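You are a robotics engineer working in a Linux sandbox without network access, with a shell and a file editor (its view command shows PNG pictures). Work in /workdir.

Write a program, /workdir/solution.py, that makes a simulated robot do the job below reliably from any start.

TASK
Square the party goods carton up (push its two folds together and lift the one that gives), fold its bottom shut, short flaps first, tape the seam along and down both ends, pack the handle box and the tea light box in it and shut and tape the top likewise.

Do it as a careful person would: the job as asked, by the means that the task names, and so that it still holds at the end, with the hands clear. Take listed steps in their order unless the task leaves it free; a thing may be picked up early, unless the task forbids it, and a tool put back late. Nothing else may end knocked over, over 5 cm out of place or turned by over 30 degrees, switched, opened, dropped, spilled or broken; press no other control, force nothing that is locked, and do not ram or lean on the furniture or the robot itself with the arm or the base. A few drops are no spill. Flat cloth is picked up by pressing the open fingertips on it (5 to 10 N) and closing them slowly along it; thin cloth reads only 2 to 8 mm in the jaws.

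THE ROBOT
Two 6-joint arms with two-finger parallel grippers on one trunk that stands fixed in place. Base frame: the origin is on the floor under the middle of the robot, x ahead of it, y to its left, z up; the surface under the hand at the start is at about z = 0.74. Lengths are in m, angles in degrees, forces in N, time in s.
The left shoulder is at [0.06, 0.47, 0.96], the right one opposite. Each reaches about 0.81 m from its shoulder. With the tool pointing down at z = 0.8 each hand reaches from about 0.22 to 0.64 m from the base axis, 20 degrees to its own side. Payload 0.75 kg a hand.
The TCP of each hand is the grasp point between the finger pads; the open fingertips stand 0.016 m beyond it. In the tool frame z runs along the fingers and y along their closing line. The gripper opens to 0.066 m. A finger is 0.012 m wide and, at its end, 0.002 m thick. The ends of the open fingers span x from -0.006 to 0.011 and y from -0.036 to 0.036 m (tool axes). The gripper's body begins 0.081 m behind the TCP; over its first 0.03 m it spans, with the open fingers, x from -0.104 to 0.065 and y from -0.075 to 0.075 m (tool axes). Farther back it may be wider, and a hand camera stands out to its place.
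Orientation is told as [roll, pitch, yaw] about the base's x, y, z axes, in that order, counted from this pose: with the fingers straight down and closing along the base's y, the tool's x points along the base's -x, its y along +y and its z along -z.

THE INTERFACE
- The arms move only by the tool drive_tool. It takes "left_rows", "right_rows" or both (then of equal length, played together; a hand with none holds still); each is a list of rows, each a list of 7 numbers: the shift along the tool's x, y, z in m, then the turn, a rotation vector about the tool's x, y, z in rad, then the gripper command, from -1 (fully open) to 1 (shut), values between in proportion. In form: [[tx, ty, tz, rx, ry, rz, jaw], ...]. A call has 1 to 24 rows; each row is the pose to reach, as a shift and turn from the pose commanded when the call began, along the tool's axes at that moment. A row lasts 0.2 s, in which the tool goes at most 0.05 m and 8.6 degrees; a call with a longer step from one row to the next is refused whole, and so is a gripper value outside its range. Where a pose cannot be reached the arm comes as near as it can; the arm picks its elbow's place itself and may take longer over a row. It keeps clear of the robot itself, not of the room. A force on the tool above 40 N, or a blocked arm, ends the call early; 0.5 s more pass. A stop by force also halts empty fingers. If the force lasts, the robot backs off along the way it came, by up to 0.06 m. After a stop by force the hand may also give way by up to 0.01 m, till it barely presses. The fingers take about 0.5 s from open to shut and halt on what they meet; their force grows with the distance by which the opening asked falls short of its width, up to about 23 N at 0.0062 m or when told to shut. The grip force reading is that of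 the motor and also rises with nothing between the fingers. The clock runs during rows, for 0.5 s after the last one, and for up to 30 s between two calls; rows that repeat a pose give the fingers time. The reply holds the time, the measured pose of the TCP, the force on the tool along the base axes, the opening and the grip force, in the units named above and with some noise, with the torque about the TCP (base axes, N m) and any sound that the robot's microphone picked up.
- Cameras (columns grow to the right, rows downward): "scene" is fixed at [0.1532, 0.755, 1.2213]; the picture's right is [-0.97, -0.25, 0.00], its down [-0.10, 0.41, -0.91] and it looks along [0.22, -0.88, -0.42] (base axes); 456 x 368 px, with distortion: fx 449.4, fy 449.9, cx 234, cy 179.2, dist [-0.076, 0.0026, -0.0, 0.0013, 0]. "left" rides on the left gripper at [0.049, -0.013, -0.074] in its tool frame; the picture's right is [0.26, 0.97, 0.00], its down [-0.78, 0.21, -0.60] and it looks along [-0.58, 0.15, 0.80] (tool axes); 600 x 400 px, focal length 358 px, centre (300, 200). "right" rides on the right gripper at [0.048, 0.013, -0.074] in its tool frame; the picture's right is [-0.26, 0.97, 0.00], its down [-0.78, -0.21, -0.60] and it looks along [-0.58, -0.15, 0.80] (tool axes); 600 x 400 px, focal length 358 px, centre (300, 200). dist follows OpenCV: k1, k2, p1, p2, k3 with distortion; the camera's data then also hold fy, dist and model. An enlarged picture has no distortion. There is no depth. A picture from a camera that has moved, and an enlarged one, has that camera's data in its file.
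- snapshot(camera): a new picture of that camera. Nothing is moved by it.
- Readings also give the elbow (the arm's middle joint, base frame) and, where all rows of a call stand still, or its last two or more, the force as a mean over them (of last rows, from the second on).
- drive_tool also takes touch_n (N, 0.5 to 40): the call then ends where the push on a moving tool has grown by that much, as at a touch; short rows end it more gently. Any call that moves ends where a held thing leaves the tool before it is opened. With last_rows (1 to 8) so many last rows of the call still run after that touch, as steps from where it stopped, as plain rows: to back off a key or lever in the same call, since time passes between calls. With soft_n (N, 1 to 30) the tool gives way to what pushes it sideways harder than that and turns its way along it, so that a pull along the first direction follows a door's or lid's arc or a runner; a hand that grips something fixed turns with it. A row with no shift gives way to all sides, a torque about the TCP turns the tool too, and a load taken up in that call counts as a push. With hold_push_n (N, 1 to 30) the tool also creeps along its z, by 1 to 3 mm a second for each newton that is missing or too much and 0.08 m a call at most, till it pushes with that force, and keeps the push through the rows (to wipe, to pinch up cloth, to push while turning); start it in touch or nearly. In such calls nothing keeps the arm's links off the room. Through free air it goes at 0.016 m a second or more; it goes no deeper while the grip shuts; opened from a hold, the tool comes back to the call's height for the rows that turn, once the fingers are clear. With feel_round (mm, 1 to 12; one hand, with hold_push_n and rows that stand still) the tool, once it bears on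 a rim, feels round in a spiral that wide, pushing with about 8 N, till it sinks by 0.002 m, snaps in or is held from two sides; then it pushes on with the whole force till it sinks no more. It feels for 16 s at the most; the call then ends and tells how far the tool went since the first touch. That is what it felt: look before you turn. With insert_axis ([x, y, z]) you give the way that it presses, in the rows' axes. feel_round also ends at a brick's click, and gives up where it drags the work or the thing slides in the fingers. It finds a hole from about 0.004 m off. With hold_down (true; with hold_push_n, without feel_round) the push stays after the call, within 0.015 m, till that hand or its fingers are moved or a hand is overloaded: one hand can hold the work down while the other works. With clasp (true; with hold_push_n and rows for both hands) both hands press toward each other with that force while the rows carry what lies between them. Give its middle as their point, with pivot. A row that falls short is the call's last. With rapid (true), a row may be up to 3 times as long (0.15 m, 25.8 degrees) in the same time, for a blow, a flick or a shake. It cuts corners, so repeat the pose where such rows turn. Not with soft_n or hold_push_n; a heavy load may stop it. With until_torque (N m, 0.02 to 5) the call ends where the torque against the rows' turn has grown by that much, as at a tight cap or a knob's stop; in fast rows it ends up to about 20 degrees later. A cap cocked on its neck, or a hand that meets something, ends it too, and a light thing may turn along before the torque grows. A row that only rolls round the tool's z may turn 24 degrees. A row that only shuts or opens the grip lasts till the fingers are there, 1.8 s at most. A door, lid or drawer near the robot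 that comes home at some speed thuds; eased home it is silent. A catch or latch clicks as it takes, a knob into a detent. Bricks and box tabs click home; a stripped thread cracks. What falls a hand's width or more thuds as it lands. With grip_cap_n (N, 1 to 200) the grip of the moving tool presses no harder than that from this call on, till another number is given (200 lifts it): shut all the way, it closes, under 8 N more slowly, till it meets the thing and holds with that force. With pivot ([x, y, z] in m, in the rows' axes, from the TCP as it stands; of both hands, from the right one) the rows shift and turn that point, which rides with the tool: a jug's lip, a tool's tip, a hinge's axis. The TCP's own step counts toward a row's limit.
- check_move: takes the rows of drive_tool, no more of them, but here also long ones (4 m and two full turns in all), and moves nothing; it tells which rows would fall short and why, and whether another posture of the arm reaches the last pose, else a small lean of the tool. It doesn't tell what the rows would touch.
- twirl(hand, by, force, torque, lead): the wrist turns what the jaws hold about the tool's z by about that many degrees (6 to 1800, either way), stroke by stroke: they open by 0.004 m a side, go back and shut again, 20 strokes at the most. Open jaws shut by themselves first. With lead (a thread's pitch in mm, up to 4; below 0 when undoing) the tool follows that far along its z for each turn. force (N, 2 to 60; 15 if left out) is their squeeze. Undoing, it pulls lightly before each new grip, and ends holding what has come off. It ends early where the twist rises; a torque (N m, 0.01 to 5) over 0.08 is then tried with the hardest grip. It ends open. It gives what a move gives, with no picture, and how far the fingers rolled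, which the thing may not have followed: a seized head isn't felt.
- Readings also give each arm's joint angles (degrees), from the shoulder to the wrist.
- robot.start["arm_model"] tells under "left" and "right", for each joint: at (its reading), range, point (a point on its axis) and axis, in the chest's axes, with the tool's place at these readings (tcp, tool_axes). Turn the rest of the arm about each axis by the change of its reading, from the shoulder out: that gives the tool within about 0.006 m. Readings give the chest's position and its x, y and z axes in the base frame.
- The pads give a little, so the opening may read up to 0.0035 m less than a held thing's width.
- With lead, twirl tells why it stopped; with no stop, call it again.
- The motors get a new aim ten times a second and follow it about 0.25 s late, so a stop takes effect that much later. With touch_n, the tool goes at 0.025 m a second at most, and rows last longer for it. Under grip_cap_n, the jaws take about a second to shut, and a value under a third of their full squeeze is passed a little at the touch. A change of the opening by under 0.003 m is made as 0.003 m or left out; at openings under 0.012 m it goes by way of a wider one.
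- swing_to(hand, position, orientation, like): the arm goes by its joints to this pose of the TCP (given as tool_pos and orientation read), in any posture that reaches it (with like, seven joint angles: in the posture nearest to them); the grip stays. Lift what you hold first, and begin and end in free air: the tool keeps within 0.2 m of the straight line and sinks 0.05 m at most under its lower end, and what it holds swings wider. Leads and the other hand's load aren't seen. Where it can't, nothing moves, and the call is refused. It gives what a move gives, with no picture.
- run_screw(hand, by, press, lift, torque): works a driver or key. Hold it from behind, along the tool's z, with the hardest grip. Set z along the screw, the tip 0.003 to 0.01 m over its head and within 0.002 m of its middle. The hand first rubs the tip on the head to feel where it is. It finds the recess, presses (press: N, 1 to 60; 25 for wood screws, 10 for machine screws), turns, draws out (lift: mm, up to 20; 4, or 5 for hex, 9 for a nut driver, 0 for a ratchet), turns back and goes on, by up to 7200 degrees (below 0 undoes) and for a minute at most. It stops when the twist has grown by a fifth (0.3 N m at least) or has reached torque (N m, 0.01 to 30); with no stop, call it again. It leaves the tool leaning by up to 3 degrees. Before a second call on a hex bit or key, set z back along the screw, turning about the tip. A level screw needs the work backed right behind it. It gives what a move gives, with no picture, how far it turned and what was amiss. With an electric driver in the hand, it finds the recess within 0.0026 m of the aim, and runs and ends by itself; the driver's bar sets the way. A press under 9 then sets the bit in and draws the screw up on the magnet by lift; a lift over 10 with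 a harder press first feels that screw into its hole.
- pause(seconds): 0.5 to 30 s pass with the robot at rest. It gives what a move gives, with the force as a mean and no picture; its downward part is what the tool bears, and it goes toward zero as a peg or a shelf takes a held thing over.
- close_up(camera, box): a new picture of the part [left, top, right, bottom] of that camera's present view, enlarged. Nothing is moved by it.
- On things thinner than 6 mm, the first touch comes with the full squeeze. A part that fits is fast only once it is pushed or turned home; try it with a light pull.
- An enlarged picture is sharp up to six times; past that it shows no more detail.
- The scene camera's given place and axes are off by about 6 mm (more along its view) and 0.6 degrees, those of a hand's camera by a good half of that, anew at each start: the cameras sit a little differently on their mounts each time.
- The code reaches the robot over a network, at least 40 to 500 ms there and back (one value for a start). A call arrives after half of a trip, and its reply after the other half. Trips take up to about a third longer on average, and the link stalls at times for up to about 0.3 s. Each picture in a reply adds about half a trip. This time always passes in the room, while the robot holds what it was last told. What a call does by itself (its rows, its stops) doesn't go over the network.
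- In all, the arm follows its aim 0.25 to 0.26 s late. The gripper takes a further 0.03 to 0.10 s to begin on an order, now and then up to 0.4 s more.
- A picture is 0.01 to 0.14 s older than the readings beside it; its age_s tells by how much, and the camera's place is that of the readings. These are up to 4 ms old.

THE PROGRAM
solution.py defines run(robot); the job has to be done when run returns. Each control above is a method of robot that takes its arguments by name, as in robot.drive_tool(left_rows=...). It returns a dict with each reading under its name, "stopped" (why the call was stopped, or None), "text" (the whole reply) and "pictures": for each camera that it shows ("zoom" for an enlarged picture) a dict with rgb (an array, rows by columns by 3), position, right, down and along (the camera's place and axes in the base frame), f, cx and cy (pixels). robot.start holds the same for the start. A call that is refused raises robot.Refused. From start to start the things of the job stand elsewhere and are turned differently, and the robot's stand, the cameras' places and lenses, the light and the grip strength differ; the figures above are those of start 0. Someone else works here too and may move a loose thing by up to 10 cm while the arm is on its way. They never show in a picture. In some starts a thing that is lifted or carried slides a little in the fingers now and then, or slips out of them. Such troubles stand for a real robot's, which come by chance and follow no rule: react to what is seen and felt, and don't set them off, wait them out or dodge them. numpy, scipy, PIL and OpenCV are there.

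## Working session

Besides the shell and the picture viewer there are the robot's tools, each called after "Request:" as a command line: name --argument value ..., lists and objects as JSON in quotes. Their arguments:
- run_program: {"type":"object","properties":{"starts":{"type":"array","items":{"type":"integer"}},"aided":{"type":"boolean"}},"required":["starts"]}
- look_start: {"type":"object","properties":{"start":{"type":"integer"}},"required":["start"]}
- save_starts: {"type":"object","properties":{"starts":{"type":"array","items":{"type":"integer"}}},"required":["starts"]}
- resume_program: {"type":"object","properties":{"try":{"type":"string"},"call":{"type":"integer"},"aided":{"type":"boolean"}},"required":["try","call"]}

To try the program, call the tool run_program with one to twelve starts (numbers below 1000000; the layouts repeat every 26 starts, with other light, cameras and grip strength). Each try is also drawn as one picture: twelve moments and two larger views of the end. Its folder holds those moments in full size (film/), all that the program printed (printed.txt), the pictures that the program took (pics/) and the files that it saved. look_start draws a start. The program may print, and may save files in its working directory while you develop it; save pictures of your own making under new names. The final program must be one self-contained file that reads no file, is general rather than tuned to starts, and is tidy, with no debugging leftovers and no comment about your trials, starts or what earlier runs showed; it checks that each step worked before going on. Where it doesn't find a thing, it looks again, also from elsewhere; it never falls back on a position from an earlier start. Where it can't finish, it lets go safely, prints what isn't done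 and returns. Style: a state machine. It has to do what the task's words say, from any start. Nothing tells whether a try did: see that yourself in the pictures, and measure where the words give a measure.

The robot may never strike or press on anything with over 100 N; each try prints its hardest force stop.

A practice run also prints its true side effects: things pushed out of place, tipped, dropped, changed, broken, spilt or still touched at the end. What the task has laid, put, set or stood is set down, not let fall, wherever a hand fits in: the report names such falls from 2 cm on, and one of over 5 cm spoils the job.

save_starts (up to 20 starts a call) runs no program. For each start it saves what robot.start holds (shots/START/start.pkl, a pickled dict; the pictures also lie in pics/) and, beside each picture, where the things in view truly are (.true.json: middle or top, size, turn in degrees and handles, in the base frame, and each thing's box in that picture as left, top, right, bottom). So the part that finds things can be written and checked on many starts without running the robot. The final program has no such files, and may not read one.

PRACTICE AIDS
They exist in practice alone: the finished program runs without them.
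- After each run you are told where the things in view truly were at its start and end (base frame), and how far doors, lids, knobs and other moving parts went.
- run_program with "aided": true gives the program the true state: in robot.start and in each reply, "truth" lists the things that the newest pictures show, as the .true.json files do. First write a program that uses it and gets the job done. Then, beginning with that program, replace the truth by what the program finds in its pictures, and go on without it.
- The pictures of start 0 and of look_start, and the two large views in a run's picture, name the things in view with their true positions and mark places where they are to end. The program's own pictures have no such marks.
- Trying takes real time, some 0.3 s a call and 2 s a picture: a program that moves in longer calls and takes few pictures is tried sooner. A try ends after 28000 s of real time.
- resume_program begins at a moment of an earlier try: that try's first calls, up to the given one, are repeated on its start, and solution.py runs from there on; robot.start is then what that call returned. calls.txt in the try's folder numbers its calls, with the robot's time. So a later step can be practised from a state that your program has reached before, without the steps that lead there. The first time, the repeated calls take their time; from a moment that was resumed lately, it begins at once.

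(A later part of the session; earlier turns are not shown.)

Request:
run_program --starts '[13,7,3,0,21,22,1,2]' --aided true

```text
start 13: the program ran to its end; ended at 769 s after 462 calls; force stops 0; side effects: none; picture: runs/118_start13/film.png
truly, at the start (base frame, m): party goods carton middle [0.43, -0.03, 0.742], turned -90.0 degrees; handle box middle [0.366, 0.178, 0.759], turned 103.0 degrees; party goods carton inside top [0.375, -0.03, 0.828], turned -90.0 degrees; tea light box middle [0.586, 0.275, 0.758], turned 90.0 degrees; party goods carton back bottom flap middle [0.326, -0.2, 0.752], turned to 0.0 degrees (shut 90.0, open 0.0); party goods carton front bottom flap middle [0.326, -0.03, 0.742], turned to 0.0 degrees (shut 90.0, open 0.0); party goods carton left bottom flap middle [0.33, 0.005, 0.749], turned to 0.0 degrees (shut 90.0, open 0.0); party goods carton left wall middle [0.43, 0.005, 0.749], turned to 2.0 degrees (shut 90.0, open 0.0); party goods carton back wall middle [0.43, -0.2, 0.752], turned to 178.0 degrees (shut 90.0, open 0.0); party goods carton left top flap middle [0.53, 0.005, 0.749], turned to 0.0 degrees (shut 90.0, open 0.0); party goods carton back top flap middle [0.534, -0.2, 0.752], turned to 0.0 degrees (shut 90.0, open 0.0); party goods carton front top flap middle [0.534, -0.03, 0.742], turned to 0.0 degrees (shut 90.0, open 0.0)
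truly, at the end (base frame, m): party goods carton middle [0.278, -0.036, 0.802], turned 90.0 degrees; handle box middle [0.365, 0.316, 0.759], turned 174.0 degrees; party goods carton inside top [0.365, -0.036, 0.748], turned 90.0 degrees; tea light box middle [0.548, 0.319, 0.758], turned 176.0 degrees; party goods carton right wall middle [0.365, 0.089, 0.802], turned to 87.8 degrees (shut 90.0, open 0.0); party goods carton right top flap middle [0.365, 0.089, 0.902], turned to -0.0 degrees (shut 90.0, open 0.0); party goods carton right bottom flap middle [0.366, 0.046, 0.746], turned to 89.9 degrees (shut 90.0, open 0.0); party goods carton left top flap middle [0.365, -0.155, 0.902], turned to 0.0 degrees (shut 90.0, open 0.0); party goods carton front bottom flap middle [0.321, -0.036, 0.742], turned to 90.2 degrees (shut 90.0, open 0.0); party goods carton back bottom flap middle [0.408, -0.03, 0.742], turned to 90.1 degrees (shut 90.0, open 0.0); party goods carton back wall middle [0.452, -0.03, 0.802], turned to 92.2 degrees (shut 90.0, open 0.0); cord end middle [0.337, 0.673, 0.746], turned 180.0 degrees; cord end middle [0.291, 0.673, 0.746], turned 0.0 degrees; party goods carton front top flap middle [0.277, -0.036, 0.906], turned to -1.4 degrees (shut 90.0, open 0.0); party goods carton back top flap middle [0.451, -0.03, 0.906], turned to 1.3 degrees (shut 90.0, open 0.0); party goods carton left wall middle [0.365, -0.155, 0.802], turned to 87.8 degrees (shut 90.0, open 0.0)
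truly, parts that move: party goods carton back bottom flap turns from 90 (shut) to 0 (open) degrees: 0 at the start, -3.6 to 90.3 on the way, 90.1 at the end; party goods carton front bottom flap turns from 90 (shut) to 0 (open) degrees: 0 at the start, -5.3 to 90.4 on the way, 90.2 at the end; party goods carton left bottom flap turns from 90 (shut) to 0 (open) degrees: 0 at the start, 0 to 167.1 on the way, 89.9 at the end; party goods carton left wall turns from 90 (shut) to 0 (open) degrees: 2 at the start, 2 to 129.7 on the way, 87.8 at the end; party goods carton back wall turns from 90 (shut) to 0 (open) degrees: 178 at the start, 50.3 to 178 on the way, 92.2 at the end; party goods carton left top flap turns from 90 (shut) to 0 (open) degrees: 0 at the start, 0 to 0 on the way, 0 at the end; party goods carton back top flap turns from 90 (shut) to 0 (open) degrees: 0 at the start, -1.8 to 6 on the way, 1.3 at the end; party goods carton front top flap turns from 90 (shut) to 0 (open) degrees: 0 at the start, -1.7 to 4.2 on the way, -1.4 at the end
rips {'far': 3, 'top': 12, 'near': 3}
pack: the handle box is not seen
pack: the handle box is not seen
pack: the handle box is not seen
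pack: the handle box is not seen
pack: the handle box is not seen
END top recover ['pack the handle box', 'pack the tea light box', 'fold the top shut', 'tape the top']

start 7: the program ran to its end; ended at 1003 s after 716 calls; force stops 0; side effects: tape gun is still touched; picture: runs/118_start7/film.png
truly, at the start (base frame, m): party goods carton middle [0.387, -0.025, 0.742], turned -90.0 degrees; handle box middle [0.359, 0.245, 0.759], turned -70.0 degrees; party goods carton inside top [0.332, -0.025, 0.828], turned -90.0 degrees; tea light box middle [0.573, 0.256, 0.758], turned 177.0 degrees; party goods carton left bottom flap middle [0.287, 0.011, 0.749], turned to 0.0 degrees (shut 90.0, open 0.0); party goods carton front bottom flap middle [0.283, -0.025, 0.742], turned to 0.0 degrees (shut 90.0, open 0.0); party goods carton back bottom flap middle [0.282, -0.194, 0.752], turned to 0.0 degrees (shut 90.0, open 0.0); party goods carton left wall middle [0.387, 0.01, 0.749], turned to 2.0 degrees (shut 90.0, open 0.0); party goods carton back wall middle [0.386, -0.195, 0.752], turned to 178.0 degrees (shut 90.0, open 0.0); party goods carton left top flap middle [0.487, 0.009, 0.749], turned to 0.0 degrees (shut 90.0, open 0.0); party goods carton front top flap middle [0.491, -0.026, 0.742], turned to 0.0 degrees (shut 90.0, open 0.0); party goods carton back top flap middle [0.49, -0.196, 0.752], turned to 0.0 degrees (shut 90.0, open 0.0)
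truly, at the end (base frame, m): party goods carton middle [0.35, -0.238, 0.886], turned -8.0 degrees; handle box middle [0.369, 0.281, 0.759], turned 4.0 degrees; party goods carton inside top [0.362, -0.153, 0.941], turned -8.0 degrees; tea light box middle [0.573, 0.256, 0.758], turned 177.0 degrees; party goods carton front bottom flap middle [0.356, -0.196, 0.947], turned to 89.8 degrees (shut 90.0, open 0.0); party goods carton back bottom flap middle [0.375, -0.11, 0.947], turned to 90.3 degrees (shut 90.0, open 0.0); party goods carton left bottom flap middle [0.287, -0.143, 0.943], turned to 90.1 degrees (shut 90.0, open 0.0); party goods carton back wall middle [0.381, -0.068, 0.886], turned to 92.3 degrees (shut 90.0, open 0.0); party goods carton right bottom flap middle [0.443, -0.163, 0.943], turned to 90.4 degrees (shut 90.0, open 0.0); party goods carton left wall middle [0.245, -0.135, 0.886], turned to 87.7 degrees (shut 90.0, open 0.0); party goods carton front top flap middle [0.35, -0.237, 0.783], turned to 1.6 degrees (shut 90.0, open 0.0); party goods carton right wall middle [0.486, -0.17, 0.886], turned to 87.7 degrees (shut 90.0, open 0.0); party goods carton left top flap middle [0.245, -0.135, 0.787], turned to 0.5 degrees (shut 90.0, open 0.0); party goods carton back top flap middle [0.381, -0.068, 0.783], turned to 0.3 degrees (shut 90.0, open 0.0); party goods carton right top flap middle [0.486, -0.171, 0.787], turned to -0.0 degrees (shut 90.0, open 0.0); blue tape gun middle [0.218, 0.061, 0.788], turned 93.0 degrees
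truly, parts that move: party goods carton left bottom flap turns from 90 (shut) to 0 (open) degrees: 0 at the start, -2.2 to 160.4 on the way, 90.1 at the end; party goods carton front bottom flap turns from 90 (shut) to 0 (open) degrees: 0 at the start, -3 to 90.3 on the way, 89.8 at the end; party goods carton back bottom flap turns from 90 (shut) to 0 (open) degrees: 0 at the start, -5.8 to 90.3 on the way, 90.3 at the end; party goods carton left wall turns from 90 (shut) to 0 (open) degrees: 2 at the start, 2 to 129.4 on the way, 87.7 at the end; party goods carton back wall turns from 90 (shut) to 0 (open) degrees: 178 at the start, 50.6 to 178 on the way, 92.3 at the end; party goods carton left top flap turns from 90 (shut) to 0 (open) degrees: 0 at the start, 0 to 0.5 on the way, 0.5 at the end; party goods carton front top flap turns from 90 (shut) to 0 (open) degrees: 0 at the start, -2.4 to 8.5 on the way, 1.6 at the end; party goods carton back top flap turns from 90 (shut) to 0 (open) degrees: 0 at the start, -7 to 4.3 on the way, 0.3 at the end
tape_near_end: the roller does not meet the near wall
tape_near_end: the roller does not meet the near wall
tape_near_end: the roller does not meet the near wall
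tape_seam: the tape gun is not in the hand
take_gun: the tape gun is not seen
END bottom recover ['tape the bottom', 'pack the handle box', 'pack the tea light box', 'fold the top shut', 'tape the top', 'put the tape gun back']

start 3: the program ran to its end; ended at 316 s after 189 calls; force stops 0; side effects: none; picture: runs/118_start3/film.png
truly, at the start (base frame, m): party goods carton middle [0.53, -0.24, 0.742], turned -103.0 degrees; handle box middle [0.357, 0.129, 0.759], turned 51.0 degrees; party goods carton inside top [0.477, -0.227, 0.828], turned -103.0 degrees; tea light box middle [0.533, 0.037, 0.758], turned -1.0 degrees; party goods carton front bottom flap middle [0.429, -0.216, 0.742], turned to 0.0 degrees (shut 90.0, open 0.0); party goods carton left bottom flap middle [0.441, -0.183, 0.749], turned to 0.0 degrees (shut 90.0, open 0.0); party goods carton back bottom flap middle [0.39, -0.381, 0.752], turned to 0.0 degrees (shut 90.0, open 0.0); party goods carton right bottom flap middle [0.385, -0.416, 0.745], turned to -0.0 degrees (shut 90.0, open 0.0); party goods carton left wall middle [0.538, -0.206, 0.749], turned to 2.0 degrees (shut 90.0, open 0.0); party goods carton back wall middle [0.491, -0.405, 0.752], turned to 178.0 degrees (shut 90.0, open 0.0); party goods carton left top flap middle [0.635, -0.229, 0.749], turned to 0.0 degrees (shut 90.0, open 0.0); party goods carton front top flap middle [0.631, -0.264, 0.742], turned to 0.0 degrees (shut 90.0, open 0.0); party goods carton back top flap middle [0.592, -0.429, 0.752], turned to 0.0 degrees (shut 90.0, open 0.0)
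truly, at the end (base frame, m): party goods carton middle [0.302, -0.019, 0.886], turned -90.0 degrees; handle box middle [0.371, 0.213, 0.759], turned -1.0 degrees; tea light box middle [0.553, 0.214, 0.758], turned 0.0 degrees; party goods carton right bottom flap middle [0.39, -0.127, 0.979], turned to 33.8 degrees (shut 90.0, open 0.0); party goods carton left bottom flap middle [0.386, 0.07, 0.98], turned to 32.6 degrees (shut 90.0, open 0.0); party goods carton back bottom flap middle [0.476, -0.039, 0.99], turned to -1.6 degrees (shut 90.0, open 0.0); party goods carton right wall middle [0.388, -0.151, 0.886], turned to 83.7 degrees (shut 90.0, open 0.0); party goods carton left wall middle [0.389, 0.093, 0.886], turned to 83.7 degrees (shut 90.0, open 0.0); party goods carton front bottom flap middle [0.301, -0.019, 0.99], turned to -1.5 degrees (shut 90.0, open 0.0); party goods carton back wall middle [0.475, -0.039, 0.886], turned to 96.3 degrees (shut 90.0, open 0.0); party goods carton right top flap middle [0.387, -0.151, 0.787], turned to -0.0 degrees (shut 90.0, open 0.0); party goods carton left top flap middle [0.389, 0.093, 0.787], turned to 0.0 degrees (shut 90.0, open 0.0); party goods carton back top flap middle [0.475, -0.039, 0.783], turned to -0.2 degrees (shut 90.0, open 0.0); party goods carton front top flap middle [0.303, -0.019, 0.783], turned to 1.4 degrees (shut 90.0, open 0.0)
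truly, parts that move: party goods carton front bottom flap turns from 90 (shut) to 0 (open) degrees: 0 at the start, -6 to 0.2 on the way, -1.5 at the end; party goods carton left bottom flap turns from 90 (shut) to 0 (open) degrees: 0 at the start, 0 to 67.7 on the way, 32.6 at the end; party goods carton back bottom flap turns from 90 (shut) to 0 (open) degrees: 0 at the start, -6.2 to 0 on the way, -1.6 at the end; party goods carton right bottom flap turns from 90 (shut) to 0 (open) degrees: -0 at the start, -0 to 66.8 on the way, 33.8 at the end; party goods carton left wall turns from 90 (shut) to 0 (open) degrees: 2 at the start, 2 to 127 on the way, 83.7 at the end; party goods carton back wall turns from 90 (shut) to 0 (open) degrees: 178 at the start, 53 to 178 on the way, 96.3 at the end; party goods carton left top flap turns from 90 (shut) to 0 (open) degrees: 0 at the start, 0 to 0 on the way, 0 at the end; party goods carton front top flap turns from 90 (shut) to 0 (open) degrees: 0 at the start, -1.1 to 1.5 on the way, 1.4 at the end
break_short_flaps: the flap is not between the fingers
break_short_flaps: the flap is not between the fingers
break_short_flaps: the flap is not between the fingers
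break_short_flaps: the flap is not between the fingers
break_short_flaps: the flap is not between the fingers
END bottom recover ['fold the bottom shut', 'tape the bottom', 'pack the handle box', 'pack the tea light box', 'fold the top shut', 'tape the top', 'put the tape gun back']

start 0: the program ran to its end; ended at 337 s after 193 calls; force stops 0; side effects: parcel right bottom is still touched; picture: runs/118_start0/film.png
truly, at the start (base frame, m): party goods carton middle [0.271, -0.126, 0.742], turned -64.0 degrees; handle box middle [0.27, 0.193, 0.759], turned -99.0 degrees; party goods carton inside top [0.222, -0.15, 0.828], turned -64.0 degrees; tea light box middle [0.443, 0.113, 0.758], turned -46.0 degrees; party goods carton left wall middle [0.255, -0.094, 0.749], turned to 2.0 degrees (shut 90.0, open 0.0); party goods carton back wall middle [0.345, -0.279, 0.752], turned to 178.0 degrees (shut 90.0, open 0.0); party goods carton front top flap middle [0.364, -0.08, 0.742], turned to 0.0 degrees (shut 90.0, open 0.0); party goods carton left top flap middle [0.345, -0.051, 0.749], turned to 0.0 degrees (shut 90.0, open 0.0); party goods carton back top flap middle [0.438, -0.233, 0.752], turned to 0.0 degrees (shut 90.0, open 0.0); party goods carton left bottom flap middle [0.165, -0.138, 0.749], turned to 0.0 degrees (shut 90.0, open 0.0); party goods carton back bottom flap middle [0.252, -0.324, 0.752], turned to 0.0 degrees (shut 90.0, open 0.0)
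truly, at the end (base frame, m): party goods carton middle [0.308, -0.014, 0.886], turned -91.0 degrees; handle box middle [0.551, 0.212, 0.759], turned 3.0 degrees; tea light box middle [0.367, 0.212, 0.758], turned 3.0 degrees; party goods carton right bottom flap middle [0.394, -0.12, 0.978], turned to 36.0 degrees (shut 90.0, open 0.0); party goods carton left bottom flap middle [0.393, 0.074, 0.979], turned to 35.2 degrees (shut 90.0, open 0.0); party goods carton back bottom flap middle [0.481, -0.033, 0.99], turned to -1.5 degrees (shut 90.0, open 0.0); party goods carton front bottom flap middle [0.306, -0.013, 0.99], turned to -1.4 degrees (shut 90.0, open 0.0); party goods carton left wall middle [0.396, 0.098, 0.886], turned to 84.3 degrees (shut 90.0, open 0.0); party goods carton right wall middle [0.392, -0.145, 0.886], turned to 84.3 degrees (shut 90.0, open 0.0); party goods carton back wall middle [0.48, -0.033, 0.886], turned to 95.7 degrees (shut 90.0, open 0.0); party goods carton right top flap middle [0.391, -0.145, 0.787], turned to 0.0 degrees (shut 90.0, open 0.0); party goods carton left top flap middle [0.396, 0.098, 0.787], turned to 0.0 degrees (shut 90.0, open 0.0); party goods carton back top flap middle [0.481, -0.033, 0.783], turned to -0.6 degrees (shut 90.0, open 0.0); party goods carton front top flap middle [0.309, -0.014, 0.783], turned to 1.4 degrees (shut 90.0, open 0.0); carton leaflet middle [0.694, -0.292, 0.873], turned -97.0 degrees
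truly, parts that move: party goods carton left wall turns from 90 (shut) to 0 (open) degrees: 2 at the start, 2 to 133.4 on the way, 84.3 at the end; party goods carton back wall turns from 90 (shut) to 0 (open) degrees: 178 at the start, 46.6 to 178 on the way, 95.7 at the end; party goods carton front top flap turns from 90 (shut) to 0 (open) degrees: 0 at the start, 0 to 1.7 on the way, 1.4 at the end; party goods carton left top flap turns from 90 (shut) to 0 (open) degrees: 0 at the start, 0 to 0 on the way, 0 at the end; party goods carton back top flap turns from 90 (shut) to 0 (open) degrees: 0 at the start, -0.6 to 8.2 on the way, -0.6 at the end; party goods carton left bottom flap turns from 90 (shut) to 0 (open) degrees: 0 at the start, 0 to 72.6 on the way, 35.2 at the end; party goods carton back bottom flap turns from 90 (shut) to 0 (open) degrees: 0 at the start, -1.5 to 0.2 on the way, -1.5 at the end; party goods carton front bottom flap turns from 90 (shut) to 0 (open) degrees: 0 at the start, -2.5 to 1.1 on the way, -1.4 at the end
break_short_flaps: the flap is not between the fingers
break_short_flaps: the flap is not between the fingers
break_short_flaps: the flap is not between the fingers
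break_short_flaps: the flap is not between the fingers
break_short_flaps: the flap is not between the fingers
END bottom recover ['fold the bottom shut', 'tape the bottom', 'pack the handle box', 'pack the tea light box', 'fold the top shut', 'tape the top', 'put the tape gun back']

start 21: the program ran to its end; ended at 520 s after 348 calls; force stops 0; side effects: parcel back bottom is still touched; tape gun is still touched; parcel front bottom is still touched; picture: runs/118_start21/film.png
truly, at the start (base frame, m): party goods carton middle [0.421, -0.072, 0.742], turned -70.0 degrees; handle box middle [0.527, 0.256, 0.759], turned -52.0 degrees; party goods carton inside top [0.37, -0.091, 0.828], turned -70.0 degrees; tea light box middle [0.654, 0.102, 0.758], turned 23.0 degrees; party goods carton front bottom flap middle [0.324, -0.108, 0.742], turned to 0.0 degrees (shut 90.0, open 0.0); party goods carton left wall middle [0.409, -0.039, 0.749], turned to 2.0 degrees (shut 90.0, open 0.0); party goods carton left bottom flap middle [0.315, -0.074, 0.749], turned to 0.0 degrees (shut 90.0, open 0.0); party goods carton back wall middle [0.48, -0.231, 0.752], turned to 178.0 degrees (shut 90.0, open 0.0); party goods carton back bottom flap middle [0.383, -0.267, 0.752], turned to 0.0 degrees (shut 90.0, open 0.0); party goods carton front top flap middle [0.518, -0.035, 0.742], turned to 0.0 degrees (shut 90.0, open 0.0); party goods carton left top flap middle [0.502, -0.004, 0.749], turned to 0.0 degrees (shut 90.0, open 0.0); party goods carton back top flap middle [0.578, -0.194, 0.752], turned to 0.0 degrees (shut 90.0, open 0.0); carton leaflet middle [0.78, -0.219, 0.873], turned -91.0 degrees
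truly, at the end (base frame, m): party goods carton middle [0.306, -0.189, 0.886], turned -29.0 degrees; handle box middle [0.368, 0.225, 0.759], turned -3.0 degrees; party goods carton inside top [0.347, -0.113, 0.941], turned -29.0 degrees; tea light box middle [0.556, 0.214, 0.758], turned -2.0 degrees; party goods carton left bottom flap middle [0.28, -0.079, 0.94], turned to 93.4 degrees (shut 90.0, open 0.0); party goods carton back bottom flap middle [0.376, -0.075, 0.966], turned to 64.1 degrees (shut 90.0, open 0.0); party goods carton left wall middle [0.244, -0.056, 0.886], turned to 87.7 degrees (shut 90.0, open 0.0); party goods carton front bottom flap middle [0.325, -0.155, 0.963], turned to 67.0 degrees (shut 90.0, open 0.0); blue tape gun middle [0.494, -0.169, 1.113], turned -2.0 degrees; party goods carton back wall middle [0.395, -0.04, 0.886], turned to 92.3 degrees (shut 90.0, open 0.0); party goods carton right bottom flap middle [0.42, -0.151, 0.943], turned to 89.8 degrees (shut 90.0, open 0.0); party goods carton left top flap middle [0.244, -0.057, 0.786], turned to 0.9 degrees (shut 90.0, open 0.0)
truly, parts that move: party goods carton front bottom flap turns from 90 (shut) to 0 (open) degrees: 0 at the start, -11.9 to 90.4 on the way, 67 at the end; party goods carton left wall turns from 90 (shut) to 0 (open) degrees: 2 at the start, 2 to 122.9 on the way, 87.7 at the end; party goods carton left bottom flap turns from 90 (shut) to 0 (open) degrees: 0 at the start, 0 to 166.4 on the way, 93.4 at the end; party goods carton back wall turns from 90 (shut) to 0 (open) degrees: 178 at the start, 57.1 to 178 on the way, 92.3 at the end; party goods carton back bottom flap turns from 90 (shut) to 0 (open) degrees: 0 at the start, -12.9 to 90.3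 on the way, 64.1 at the end; party goods carton front top flap turns from 90 (shut) to 0 (open) degrees: 0 at the start, -5.2 to 8.8 on the way, 7.1 at the end; party goods carton left top flap turns from 90 (shut) to 0 (open) degrees: 0 at the start, 0 to 3.8 on the way, 0.9 at the end; party goods carton back top flap turns from 90 (shut) to 0 (open) degrees: 0 at the start, -7.1 to 13 on the way, -4.6 at the end
break_short_flaps: stopped in row 6 (left hand): the held thing left the tool
tape_seam: the left hand cannot reach [ 0.369 -0.103  0.977]
tape_far_end: the roller is not found over the seam
recover: the right hand cannot reach [ 0.332 -0.073  1.226]
recover: the right hand cannot reach [ 0.332 -0.073  1.226]
END bottom recover ['tape the bottom', 'pack the handle box', 'pack the tea light box', 'fold the top shut', 'tape the top', 'put the tape gun back']

start 22: the program ran to its end; ended at 771 s after 457 calls; force stops 0; side effects: parcel left is still touched; parcel back bottom is still touched; tape gun is still touched; parcel front bottom is still touched; picture: runs/118_start22/film.png
truly, at the start (base frame, m): party goods carton middle [0.386, -0.298, 0.742], turned -93.0 degrees; handle box middle [0.278, 0.023, 0.759], turned -6.0 degrees; party goods carton inside top [0.332, -0.295, 0.828], turned -93.0 degrees; tea light box middle [0.404, -0.06, 0.758], turned 87.0 degrees; small bucket middle [0.41, 0.544, 0.794], turned -102.0 degrees; small bucket middle [0.425, 0.712, 0.794], turned -76.0 degrees; party goods carton back wall middle [0.379, -0.467, 0.752], turned to 178.0 degrees (shut 90.0, open 0.0); party goods carton back bottom flap middle [0.275, -0.463, 0.752], turned to 0.0 degrees (shut 90.0, open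 0.0); cord end middle [0.237, 0.473, 0.746], turned 180.0 degrees; party goods carton back top flap middle [0.482, -0.472, 0.752], turned to 0.0 degrees (shut 90.0, open 0.0); party goods carton front bottom flap middle [0.283, -0.293, 0.742], turned to 0.0 degrees (shut 90.0, open 0.0); party goods carton left wall middle [0.388, -0.262, 0.749], turned to 2.0 degrees (shut 90.0, open 0.0); party goods carton left bottom flap middle [0.288, -0.258, 0.749], turned to 0.0 degrees (shut 90.0, open 0.0); party goods carton front top flap middle [0.49, -0.302, 0.742], turned to 0.0 degrees (shut 90.0, open 0.0); party goods carton left top flap middle [0.488, -0.267, 0.749], turned to 0.0 degrees (shut 90.0, open 0.0); blue tape gun middle [0.444, -0.684, 0.769], turned 20.0 degrees
truly, at the end (base frame, m): party goods carton middle [0.291, -0.252, 0.886], turned -16.0 degrees; handle box middle [0.369, 0.218, 0.759], turned 3.0 degrees; tea light box middle [0.55, 0.219, 0.758], turned -178.0 degrees; party goods carton left bottom flap middle [0.243, -0.149, 0.941], turned to 92.2 degrees (shut 90.0, open 0.0); party goods carton back bottom flap middle [0.335, -0.127, 0.959], turned to 74.0 degrees (shut 90.0, open 0.0); party goods carton left wall middle [0.202, -0.135, 0.886], turned to 87.7 degrees (shut 90.0, open 0.0); party goods carton front bottom flap middle [0.302, -0.215, 0.966], turned to 63.9 degrees (shut 90.0, open 0.0); blue tape gun middle [0.464, -0.199, 1.117], turned 35.0 degrees; party goods carton back wall middle [0.347, -0.087, 0.886], turned to 92.3 degrees (shut 90.0, open 0.0); party goods carton right bottom flap middle [0.395, -0.19, 0.942], turned to 90.4 degrees (shut 90.0, open 0.0); party goods carton back top flap middle [0.348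, -0.084, 0.783], turned to -3.2 degrees (shut 90.0, open 0.0); party goods carton right wall middle [0.436, -0.204, 0.886], turned to 87.7 degrees (shut 90.0, open 0.0)
truly, parts that move: party goods carton back wall turns from 90 (shut) to 0 (open) degrees: 178 at the start, 46.5 to 178 on the way, 92.3 at the end; party goods carton back bottom flap turns from 90 (shut) to 0 (open) degrees: 0 at the start, -6.5 to 90.4 on the way, 74 at the end; party goods carton back top flap turns from 90 (shut) to 0 (open) degrees: 0 at the start, -9.3 to 3.2 on the way, -3.2 at the end; party goods carton front bottom flap turns from 90 (shut) to 0 (open) degrees: 0 at the start, -6.5 to 90.4 on the way, 63.9 at the end; party goods carton left wall turns from 90 (shut) to 0 (open) degrees: 2 at the start, 2 to 133.5 on the way, 87.7 at the end; party goods carton left bottom flap turns from 90 (shut) to 0 (open) degrees: 0 at the start, -1 to 164.8 on the way, 92.2 at the end; party goods carton front top flap turns from 90 (shut) to 0 (open) degrees: 0 at the start, -1.3 to 10.2 on the way, 10 at the end; party goods carton left top flap turns from 90 (shut) to 0 (open) degrees: 0 at the start, 0 to 0 on the way, -0 at the end
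tape_seam: the left hand cannot reach [ 0.413 -0.117  0.977]
tape_far_end: the roller is not found over the seam
tape_far_end: the roller is not found over the seam
tape_far_end: the roller is not found over the seam
tape_far_end: the roller is not found over the seam
END bottom recover ['tape the bottom', 'pack the handle box', 'pack the tea light box', 'fold the top shut', 'tape the top', 'put the tape gun back']

start 1: the program ran to its end; ended at 1294 s after 735 calls; force stops 0; side effects: none; picture: runs/118_start1/film.png
truly, at the start (base frame, m): party goods carton middle [0.396, -0.169, 0.742], turned -83.0 degrees; handle box middle [0.391, 0.161, 0.759], turned -55.0 degrees; party goods carton inside top [0.342, -0.176, 0.828], turned -83.0 degrees; tea light box middle [0.528, 0.097, 0.758], turned 88.0 degrees; party goods carton back top flap middle [0.521, -0.324, 0.752], turned to 0.0 degrees (shut 90.0, open 0.0); party goods carton back wall middle [0.418, -0.338, 0.752], turned to 178.0 degrees (shut 90.0, open 0.0); party goods carton left wall middle [0.392, -0.134, 0.749], turned to 2.0 degrees (shut 90.0, open 0.0); party goods carton back bottom flap middle [0.315, -0.351, 0.752], turned to 0.0 degrees (shut 90.0, open 0.0); party goods carton left bottom flap middle [0.293, -0.147, 0.749], turned to 0.0 degrees (shut 90.0, open 0.0); party goods carton left top flap middle [0.491, -0.121, 0.749], turned to 0.0 degrees (shut 90.0, open 0.0); party goods carton front top flap middle [0.499, -0.156, 0.742], turned to 0.0 degrees (shut 90.0, open 0.0); party goods carton front bottom flap middle [0.293, -0.182, 0.742], turned to 0.0 degrees (shut 90.0, open 0.0); carton leaflet middle [0.781, -0.265, 0.873], turned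 -87.0 degrees; blue tape gun middle [0.53, -0.633, 0.769], turned 28.0 degrees
truly, at the end (base frame, m): party goods carton middle [0.285, -0.027, 0.803], turned 90.0 degrees; handle box middle [0.415, -0.054, 0.766], turned -87.0 degrees; tea light box middle [0.336, -0.057, 0.765], turned 93.0 degrees; party goods carton left top flap middle [0.371, -0.126, 0.898], turned to 26.7 degrees (shut 90.0, open 0.0); party goods carton right top flap middle [0.373, 0.074, 0.896], turned to 32.7 degrees (shut 90.0, open 0.0); party goods carton back top flap middle [0.458, -0.021, 0.906], turned to 0.5 degrees (shut 90.0, open 0.0); party goods carton front top flap middle [0.284, -0.027, 0.907], turned to -1.3 degrees (shut 90.0, open 0.0); party goods carton left wall middle [0.371, -0.146, 0.803], turned to 87.8 degrees (shut 90.0, open 0.0); party goods carton right wall middle [0.372, 0.098, 0.803], turned to 87.8 degrees (shut 90.0, open 0.0); party goods carton back wall middle [0.458, -0.021, 0.802], turned to 92.2 degrees (shut 90.0, open 0.0); party goods carton left bottom flap middle [0.369, -0.103, 0.746], turned to 89.7 degrees (shut 90.0, open 0.0); party goods carton right bottom flap middle [0.373, 0.055, 0.746], turned to 89.7 degrees (shut 90.0, open 0.0); party goods carton back bottom flap middle [0.415, -0.021, 0.742], turned to 89.7 degrees (shut 90.0, open 0.0); party goods carton front bottom flap middle [0.328, -0.027, 0.742], turned to 89.7 degrees (shut 90.0, open 0.0); carton leaflet middle [0.781, -0.265, 0.873], turned -87.0 degrees
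truly, parts that move: party goods carton back top flap turns from 90 (shut) to 0 (open) degrees: 0 at the start, -2.8 to 5.2 on the way, 0.5 at the end; party goods carton back wall turns from 90 (shut) to 0 (open) degrees: 178 at the start, 47.2 to 178 on the way, 92.2 at the end; party goods carton left wall turns from 90 (shut) to 0 (open) degrees: 2 at the start, 2 to 132.8 on the way, 87.8 at the end; party goods carton back bottom flap turns from 90 (shut) to 0 (open) degrees: 0 at the start, -2.9 to 90.3 on the way, 89.7 at the end; party goods carton left bottom flap turns from 90 (shut) to 0 (open) degrees: 0 at the start, 0 to 162.7 on the way, 89.7 at the end; party goods carton left top flap turns from 90 (shut) to 0 (open) degrees: 0 at the start, 0 to 69.4 on the way, 26.7 at the end; party goods carton front top flap turns from 90 (shut) to 0 (open) degrees: 0 at the start, -1.8 to 2.5 on the way, -1.3 at the end; party goods carton front bottom flap turns from 90 (shut) to 0 (open) degrees: 0 at the start, -2.7 to 90.3 on the way, 89.7 at the end
tape_near_end: the roller does not meet the near wall
rips {'far': 5, 'top': 13, 'near': 3}
return_gun: the tape gun is not in the hand
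pack handle box -0.004101681318937622 [-0.0154 -0.0342  0.7824]
pack tea light box 0.007271351648142077 [-0.0211  0.0329  0.7899]
break_short_flaps: the flap is not between the fingers
break_short_flaps: the flap is not between the fingers
break_short_flaps: the flap is not between the fingers
END top recover ['fold the top shut', 'tape the top']

start 2: the program ran to its end; ended at 1081 s after 702 calls; force stops 0; side effects: none; picture: runs/118_start2/film.png
truly, at the start (base frame, m): party goods carton middle [0.436, -0.219, 0.742], turned -75.0 degrees; handle box middle [0.358, 0.029, 0.759], turned -85.0 degrees; party goods carton inside top [0.383, -0.233, 0.828], turned -75.0 degrees; tea light box middle [0.5, 0.042, 0.758], turned -49.0 degrees; party goods carton back bottom flap middle [0.379, -0.41, 0.752], turned to 0.0 degrees (shut 90.0, open 0.0); party goods carton back wall middle [0.479, -0.384, 0.752], turned to 178.0 degrees (shut 90.0, open 0.0); party goods carton front bottom flap middle [0.335, -0.246, 0.742], turned to 0.0 degrees (shut 90.0, open 0.0); party goods carton left bottom flap middle [0.33, -0.211, 0.749], turned to 0.0 degrees (shut 90.0, open 0.0); party goods carton left wall middle [0.427, -0.185, 0.749], turned to 2.0 degrees (shut 90.0, open 0.0); party goods carton back top flap middle [0.579, -0.357, 0.752], turned to 0.0 degrees (shut 90.0, open 0.0); party goods carton front top flap middle [0.536, -0.193, 0.742], turned to 0.0 degrees (shut 90.0, open 0.0); party goods carton left top flap middle [0.523, -0.16, 0.749], turned to 0.0 degrees (shut 90.0, open 0.0); blue tape gun middle [0.578, -0.618, 0.769], turned 28.0 degrees
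truly, at the end (base frame, m): party goods carton middle [0.283, -0.04, 0.802], turned 87.0 degrees; handle box middle [0.415, -0.056, 0.766], turned -94.0 degrees; party goods carton inside top [0.37, -0.044, 0.748], turned 87.0 degrees; tea light box middle [0.327, -0.05, 0.765], turned -96.0 degrees; party goods carton left top flap middle [0.365, -0.142, 0.897], turned to 29.6 degrees (shut 90.0, open 0.0); party goods carton right top flap middle [0.375, 0.056, 0.895], turned to 34.2 degrees (shut 90.0, open 0.0); party goods carton back top flap middle [0.457, -0.043, 0.906], turned to 0.0 degrees (shut 90.0, open 0.0); party goods carton front top flap middle [0.282, -0.04, 0.906], turned to -1.4 degrees (shut 90.0, open 0.0); party goods carton left wall middle [0.365, -0.164, 0.802], turned to 88.3 degrees (shut 90.0, open 0.0); party goods carton right wall middle [0.376, 0.08, 0.802], turned to 88.3 degrees (shut 90.0, open 0.0); party goods carton back wall middle [0.457, -0.043, 0.802], turned to 91.7 degrees (shut 90.0, open 0.0); party goods carton left bottom flap middle [0.365, -0.12, 0.745], turned to 89.7 degrees (shut 90.0, open 0.0); party goods carton right bottom flap middle [0.375, 0.037, 0.745], turned to 89.7 degrees (shut 90.0, open 0.0); party goods carton back bottom flap middle [0.414, -0.041, 0.742], turned to 90.0 degrees (shut 90.0, open 0.0); party goods carton front bottom flap middle [0.326, -0.042, 0.742], turned to 90.0 degrees (shut 90.0, open 0.0)
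truly, parts that move: party goods carton back bottom flap turns from 90 (shut) to 0 (open) degrees: 0 at the start, -6.2 to 90.4 on the way, 90 at the end; party goods carton back wall turns from 90 (shut) to 0 (open) degrees: 178 at the start, 45 to 178 on the way, 91.7 at the end; party goods carton front bottom flap turns from 90 (shut) to 0 (open) degrees: 0 at the start, -7.6 to 90.4 on the way, 90 at the end; party goods carton left bottom flap turns from 90 (shut) to 0 (open) degrees: 0 at the start, 0 to 167.2 on the way, 89.7 at the end; party goods carton left wall turns from 90 (shut) to 0 (open) degrees: 2 at the start, 2 to 135 on the way, 88.3 at the end; party goods carton back top flap turns from 90 (shut) to 0 (open) degrees: 0 at the start, -3.4 to 14.2 on the way, 0 at the end; party goods carton front top flap turns from 90 (shut) to 0 (open) degrees: 0 at the start, -12.5 to 4.2 on the way, -1.4 at the end; party goods carton left top flap turns from 90 (shut) to 0 (open) degrees: 0 at the start, -1.2 to 60.8 on the way, 29.6 at the end
rips {'far': 3, 'top': 11, 'near': 1}
rips {'far': 4, 'top': 23, 'near': 4}
pack handle box 0.0012983186810624492 [-0.0114 -0.0392  0.7919]
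pack tea light box 0.008171351648141978 [-0.0165  0.0258  0.7878]
break_short_flaps: the flap is not between the fingers
break_short_flaps: the flap is not between the fingers
break_short_flaps: the flap is not between the fingers
break_short_flaps: the flap is not between the fingers
break_short_flaps: the flap is not between the fingers
END top recover ['fold the top shut', 'tape the top']
```

```bash
cd /workdir; for s in 3 0 1 2; do echo "#### $s"; awk '/break_short_flaps t=/{c++} c>=1' runs/118_start$s/log.txt | tac | awk '/check_packed|check_standing/{exit} {print}' | tac | grep -v "^   left\|^   right" | head -14 | cut -c1-200; done
```

```text
#### 3
== [114] bottom break_short_flaps t=201
   [118] standing (367 -46 93.0) skew -5 short [3. 4.] long [0. 1.] | lw=84 sup 0.84
flap 0.0024
flap 0.0024
== [133] bottom break_short_flaps t=228
   [137] standing (390 -44 89.7) skew -5 short [ 9. 33.] long [ 0. -0.] | lbf=33 lw=85 rbf=32 sup 0.80 0.82
flap 0.0
   !! ('the flap is not between the fingers',) [('break_short_flaps', 1810), ('break_creases', 1802), ('break_creases', 1102), ('check_pinch', 1112)]
break_short_flaps: the flap is not between the fingers
== [141] bottom recover t=241
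== [145] bottom break_short_flaps t=249
   [149] standing (389 -42 90.0) skew -6 short [ 8. 33.] long [-0.  0.] | lbf=33 lw=84 rbf=32 sup 0.81 0.83
flap 0.0
   !! ('the flap is not between the fingers',) [('break_short_flaps', 1810), ('break_creases', 1802), ('break_creases', 1102), ('check_pinch', 1112)]
#### 0
== [111] bottom break_short_flaps t=205
   [115] standing (369 -42 90.7) skew -2 short [-0.  5.] long [-1. -0.] | lw=88 sup 0.82
flap 0.0029
flap 0.0027
== [130] bottom break_short_flaps t=235
   [134] standing (396 -40 88.7) skew -4 short [-1. 36.] long [-1. -1.] | lbf=35 lw=85 rbf=35 sup 0.75 0.80
flap 0.0
   !! ('the flap is not between the fingers',) [('break_short_flaps', 1810), ('break_creases', 1802), ('break_creases', 1102), ('check_pinch', 1112)]
break_short_flaps: the flap is not between the fingers
== [139] bottom recover t=250
== [143] bottom break_short_flaps t=258
   [147] standing (397 -35 88.7) skew -4 short [-1. 36.] long [-0. -1.] | lbf=35 lw=85 rbf=35 sup 0.75 0.79
flap 0.0
   !! ('the flap is not between the fingers',) [('break_short_flaps', 1810), ('break_creases', 1802), ('break_creases', 1102), ('check_pinch', 1112)]
#### 1
      colour area 0.64
   [639] packed True sup 
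== [639] top break_short_flaps t=1135
   [644] standing (352 -50 84.5) skew 3 short [-3.  5.] long [-0.  2.] | lw=88 sup 0.83
flap 0.0036
flap 0.0023
== [659] top break_short_flaps t=1169
   [663] standing (374 -49 91.2) skew 2 short [ 4. 38.] long [-10.   2.] | ltf=34 lw=88 rtf=31 sup 0.85 0.88
flap 0.0061
== [681] top break_short_flaps t=1203
   [685] standing (375 -42 90.7) skew 2 short [ 4. 38.] long [-10.   2.] | ltf=34 lw=88 rtf=34 sup 0.85 0.87
flap 0.0
   !! ('the flap is not between the fingers',) [('break_short_flaps', 1810), ('break_creases', 1802), ('break_creases', 1102), ('check_pinch', 1112)]
break_short_flaps: the flap is not between the fingers
#### 2
      colour area 0.9
   [619] packed True sup 
== [619] top break_short_flaps t=957
   [624] standing (373 -56 84.0) skew 2 short [0. 3.] long [2. 2.] | lw=88 sup 0.88
flap 0.0029
flap 0.0024
== [640] top break_short_flaps t=986
   [644] standing (368 -45 87.0) skew 2 short [ 9. 34.] long [-5.  2.] | ltf=30 lw=88 rtf=34 sup 0.86 0.88
flap 0.0
   !! ('the flap is not between the fingers',) [('break_short_flaps', 1810), ('break_creases', 1802), ('break_creases', 1102), ('check_pinch', 1112)]
break_short_flaps: the flap is not between the fingers
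== [648] top recover t=999
== [652] top break_short_flaps t=1007
   [656] standing (367 -44 87.2) skew 2 short [ 9. 35.] long [1. 2.] | ltf=30 lw=88 rtf=34 sup 0.87 0.87
```

```bash
cd /workdir && grep -n "break_creases" runs/118_start21/trace.txt | head -14 | cut -c1-200; grep -n -B1 -A6 "left the tool" runs/118_start21/log.txt | head -24 | cut -c1-220; echo; awk '/ 57\)/' runs/118_start7/tape.txt | head -70 | cut -c1-110
```

```text
85:[116] break_creases:1096 l (377 67 1066) d(-1 3 2) F(-4 6 -2) w66 r (385 -180 1070) d(-1 -0 6) F(0 0 4) w66   
86:[117] break_creases:1097 l (379 64 1063) d(-1 4 1) F(-6 9 -5) w66 r (386 -179 1064) d(-2 1 6) F(1 0 4) w66   
87:[118] break_creases:1098 l (381 61 1008) d(1 -0 6) F(0 -0 2) w66 r (388 -178 1004) d(0 1 6) F(1 0 4) w66   
88:[119] break_creases:1099 l (379 59 1007) d(-1 -1 5) F(-1 1 4) w3 r (387 -178 1002) d(-1 2 3) F(-1 -0 0) w3   
89:[120] break_creases:1103 l (400 71 1007) d(-6 -3 3) F(-2 1 4) w3 r (405 -166 1002) d(-1 1 1) F(-5 -6 -4) w3   
90:[121] break_creases:1106 l (406 66 1003) d(-0 4 2) F(-6 10 -2) w9 r (406 -158 1000) d(-1 -4 2) F(-4 -5 -1) w10   
91:[122] break_creases:1106 l (409 57 1004) d(3 6 3) F(-1 4 2) w14 r (410 -149 1000) d(3 -6 3) F(-2 -5 1) w15   
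92:[123] break_creases:1106 l (415 50 1004) d(8 9 5) F(2 2 6) w20 r (415 -144 1000) d(8 -10 5) F(1 -4 6) w20   
93:[124] break_creases:1106 l (421 45 999) d(14 13 4) F(6 -0 8) w24 r (417 -137 998) d(10 -12 7) F(2 -3 8) w24   
94:[125] break_creases:1106 l (426 42 996) d(20 18 5) F(6 -0 10) w24 r (422 -133 997) d(15 -16 9) F(2 -4 13) w25   
95:[126] break_creases:1106 l (429 38 994) d(23 21 7) F(5 3 12) w31 r (424 -127 995) d(18 -17 12) F(3 -5 14) w30   
96:[127] break_creases:1106 l (435 35 993) d(29 24 12) F(5 4 14) w30 r (430 -128 995) d(23 -23 17) F(2 -9 16) w29   
97:[128] break_creases:1106 l (436 32 994) d(30 24 18) F(2 9 17) w34 r (428 -120 989) d(22 -20 18) F(2 -7 16) w39   
98:[129] break_creases:1106 l (443 33 994) d(37 28 26) F(3 10 21) w34 r (435 -120 989) d(28 -23 25) F(3 -8 22) w39   
32-flap 0.0027
33:   !! ('stopped in row 6 (left hand): the held thing left the tool',) [('break_short_flaps', 1810), ('break_creases', 1802), ('break_creases', 1107), ('drive', 303)]
34:break_short_flaps: stopped in row 6 (left hand): the held thing left the tool
35-== [130] bottom recover t=208
36-   left [0.4126 0.0361 1.0544] [50.3, 23.4, 0.0, 62.2, 1.7, 68.9, 53.8] [5.0, -5.8, 4.2] 0.0245
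37-   right [ 0.4108 -0.129   1.0499] [42.1, 9.0, 0.0, 84.1, 5.9, 62.2, 44.0] [-1.7, -1.2, 0.1] 0.0258
38-== [134] bottom break_short_flaps t=216
39-   [138] standing UNSEEN sup 0.44 0.42
40-   [142] standing (412 -37 112.9) skew -26 short [ 8. 14.] long [ 1. -3.] | bbf=-3 fbf=-3 lbf=10 lw=63 rbf=11 sup 0.52 0.80

[274] (116 -73 57) side -49 read (105 -47 -55) est (91 -2)  T0.31 w26.4 
[275] (116 -73 57) side -47 read (105 -46 -55) est (91 -1)  T0.38 w26.4 
[276] (116 -73 57) side -47 read (106 -46 -55) est (91 -1)  T0.38 w26.4 
[277] (116 -73 57) side -46 read (106 -46 -55) est (91 -1)  T0.40 w26.4 
[278] (116 -73 57) side -45 read (106 -46 -55) est (91 -1)  T0.42 w26.4 
[279] (124 -73 57) side -45 read (112 -43 -55) est (98 2)  T0.44 w26.4 
[280] (132 -73 57) side -45 read (120 -43 -55) est (106 2)  T0.52 w26.4 
[281] (140 -73 57) side -45 read (128 -44 -55) est (114 1)  T0.51 w26.4 
[282] (148 -73 57) side -45 read (147 -41 -72) est (133 4)  T-0.36 w25.5 
[283] (148 30 57) side -45 read (148 -43 25) est (134 2)  T-0.33 w25.5 
[284] (136 30 57) side -39 read (139 -39 27) est (125 6)  T-0.36 w25.5 
[285] (129 30 57) side -39 read (134 -39 27) est (119 6)  T-0.40 w25.5 
[286] (122 30 57) side -39 read (125 -37 26) est (111 8)  T-0.39 w25.5 
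[287] (115 30 57) side -39 read (118 -37 26) est (104 8)  T-0.36 w25.5 
[288] (108 30 57) side -39 read (112 -37 26) est (98 8)  T-0.41 w25.5 
[289] (101 30 57) side -39 read (105 -37 25) est (91 8)  T-0.36 w25.5 
[290] (94 30 57) side -39 read (98 -37 26) est (84 8)  T-0.38 w25.5 
[291] (87 30 57) side -39 read (91 -37 25) est (76 8)  T-0.38 w25.5 
[292] (80 30 57) side -39 read (91 -40 25) est (76 5)  T-0.62 w25.5 
[293] (148 18 57) side -39 read (145 -38 21) est (131 7)  T-0.31 w25.5 
[294] (136 18 57) side -39 read (138 -37 16) est (124 8)  T-0.27 w25.5 
[295] (129 18 57) side -39 read (132 -37 15) est (117 8)  T-0.38 w25.5 
[296] (122 18 57) side -39 read (125 -36 15) est (111 9)  T-0.33 w25.5 
[297] (115 18 57) side -39 read (118 -37 15) est (104 8)  T-0.37 w25.5 
[298] (108 18 57) side -39 read (112 -36 15) est (97 9)  T-0.36 w25.5 
[299] (101 18 57) side -39 read (104 -36 15) est (90 9)  T-0.37 w25.5 
[300] (94 18 57) side -39 read (97 -36 15) est (83 9)  T-0.40 w25.5 
[301] (87 18 57) side -39 read (93 -37 13) est (79 8)  T-0.45 w25.5 
[302] (80 18 57) side -39 read (92 -40 13) est (78 5)  T-0.66 w25.7 
[303] (148 6 57) side -39 read (146 -38 9) est (131 7)  T-0.30 w25.7 
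[304] (136 6 57) side -38 read (137 -36 3) est (123 9)  T-0.33 w25.7 
[305] (129 6 57) side -38 read (130 -35 3) est (116 10)  T-0.32 w25.7 
[306] (122 6 57) side -38 read (125 -37 2) est (111 8)  T-0.35 w25.7 
[307] (115 6 57) side -38 read (116 -37 2) est (102 8)  T-0.36 w25.7 
[308] (108 6 57) side -38 read (111 -38 3) est (96 7)  T-0.36 w25.7 
[309] (101 6 57) side -38 read (103 -38 3) est (89 7)  T-0.40 w25.7 
[310] (94 6 57) side -38 read (95 -37 2) est (81 8)  T-0.37 w25.7 
[311] (87 6 57) side -38 read (92 -38 1) est (77 7)  T-0.51 w25.7 
[312] (80 6 57) side -38 read (91 -40 2) est (77 5)  T-0.63 w25.7 
[313] (148 -6 57) side -38 read (147 -38 -3) est (132 7)  T-0.34 w25.7 
[314] (136 -6 57) side -37 read (138 -36 -8) est (124 9)  T-0.30 w25.7 
[315] (129 -6 57) side -37 read (132 -37 -9) est (117 8)  T-0.33 w25.7 
[316] (122 -6 57) side -37 read (124 -35 -9) est (110 10)  T-0.29 w25.7 
[317] (115 -6 57) side -37 read (117 -36 -9) est (103 9)  T-0.33 w25.7 
[318] (108 -6 57) side -37 read (110 -37 -9) est (96 8)  T-0.31 w25.7 
[319] (101 -6 57) side -37 read (103 -38 -9) est (88 7)  T-0.33 w25.7 
[320] (94 -6 57) side -37 read (96 -37 -9) est (82 8)  T-0.35 w25.7 
[321] (87 -6 57) side -37 read (91 -39 -11) est (77 6)  T-0.44 w25.7 
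[322] (80 -6 57) side -37 read (91 -40 -12) est (77 5)  T-0.66 w25.7 
[323] (148 -18 57) side -37 read (144 -38 -14) est (130 7)  T-0.31 w25.7 
[324] (136 -18 57) side -37 read (136 -36 -20) est (122 9)  T-0.33 w25.7 
[325] (129 -18 57) side -37 read (129 -36 -20) est (114 9)  T-0.30 w25.7 
[326] (122 -18 57) side -37 read (122 -36 -19) est (108 9)  T-0.33 w25.7 
[327] (115 -18 57) side -37 read (116 -37 -18) est (102 8)  T-0.33 w25.7 
[328] (108 -18 57) side -37 read (109 -36 -19) est (94 9)  T-0.35 w25.7 
[329] (101 -18 57) side -37 read (103 -36 -20) est (89 9)  T-0.32 w25.7 
[330] (94 -18 57) side -37 read (94 -36 -20) est (80 9)  T-0.34 w25.7 
[331] (87 -18 57) side -37 read (91 -37 -20) est (77 8)  T-0.43 w25.7 
[332] (80 -18 57) side -37 read (90 -40 -22) est (76 5)  T-0.64 w26.0 
[333] (148 -30 57) side -37 read (144 -38 -27) est (129 7)  T-0.31 w26.0 
[334] (136 -30 57) side -36 read (136 -35 -32) est (121 10)  T-0.35 w26.0 
[335] (129 -30 57) side -36 read (129 -35 -31) est (115 10)  T-0.29 w26.0 
[336] (122 -30 57) side -36 read (122 -36 -31) est (108 9)  T-0.25 w26.0 
[337] (115 -30 57) side -36 read (115 -36 -32) est (100 9)  T-0.28 w26.0 
[338] (108 -30 57) side -36 read (108 -36 -32) est (94 9)  T-0.33 w26.0 
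[339] (101 -30 57) side -36 read (102 -35 -32) est (88 10)  T-0.34 w26.0 
[340] (94 -30 57) side -36 read (95 -36 -31) est (81 9)  T-0.29 w26.0 
[341] (87 -30 57) side -36 read (90 -37 -32) est (76 8)  T-0.48 w26.0 
[342] (80 -30 57) side -36 read (89 -39 -34) est (75 6)  T-0.65 w26.0 
[343] (148 -42 57) side -36 read (144 -38 -38) est (130 7)  T-0.35 w26.0 
```

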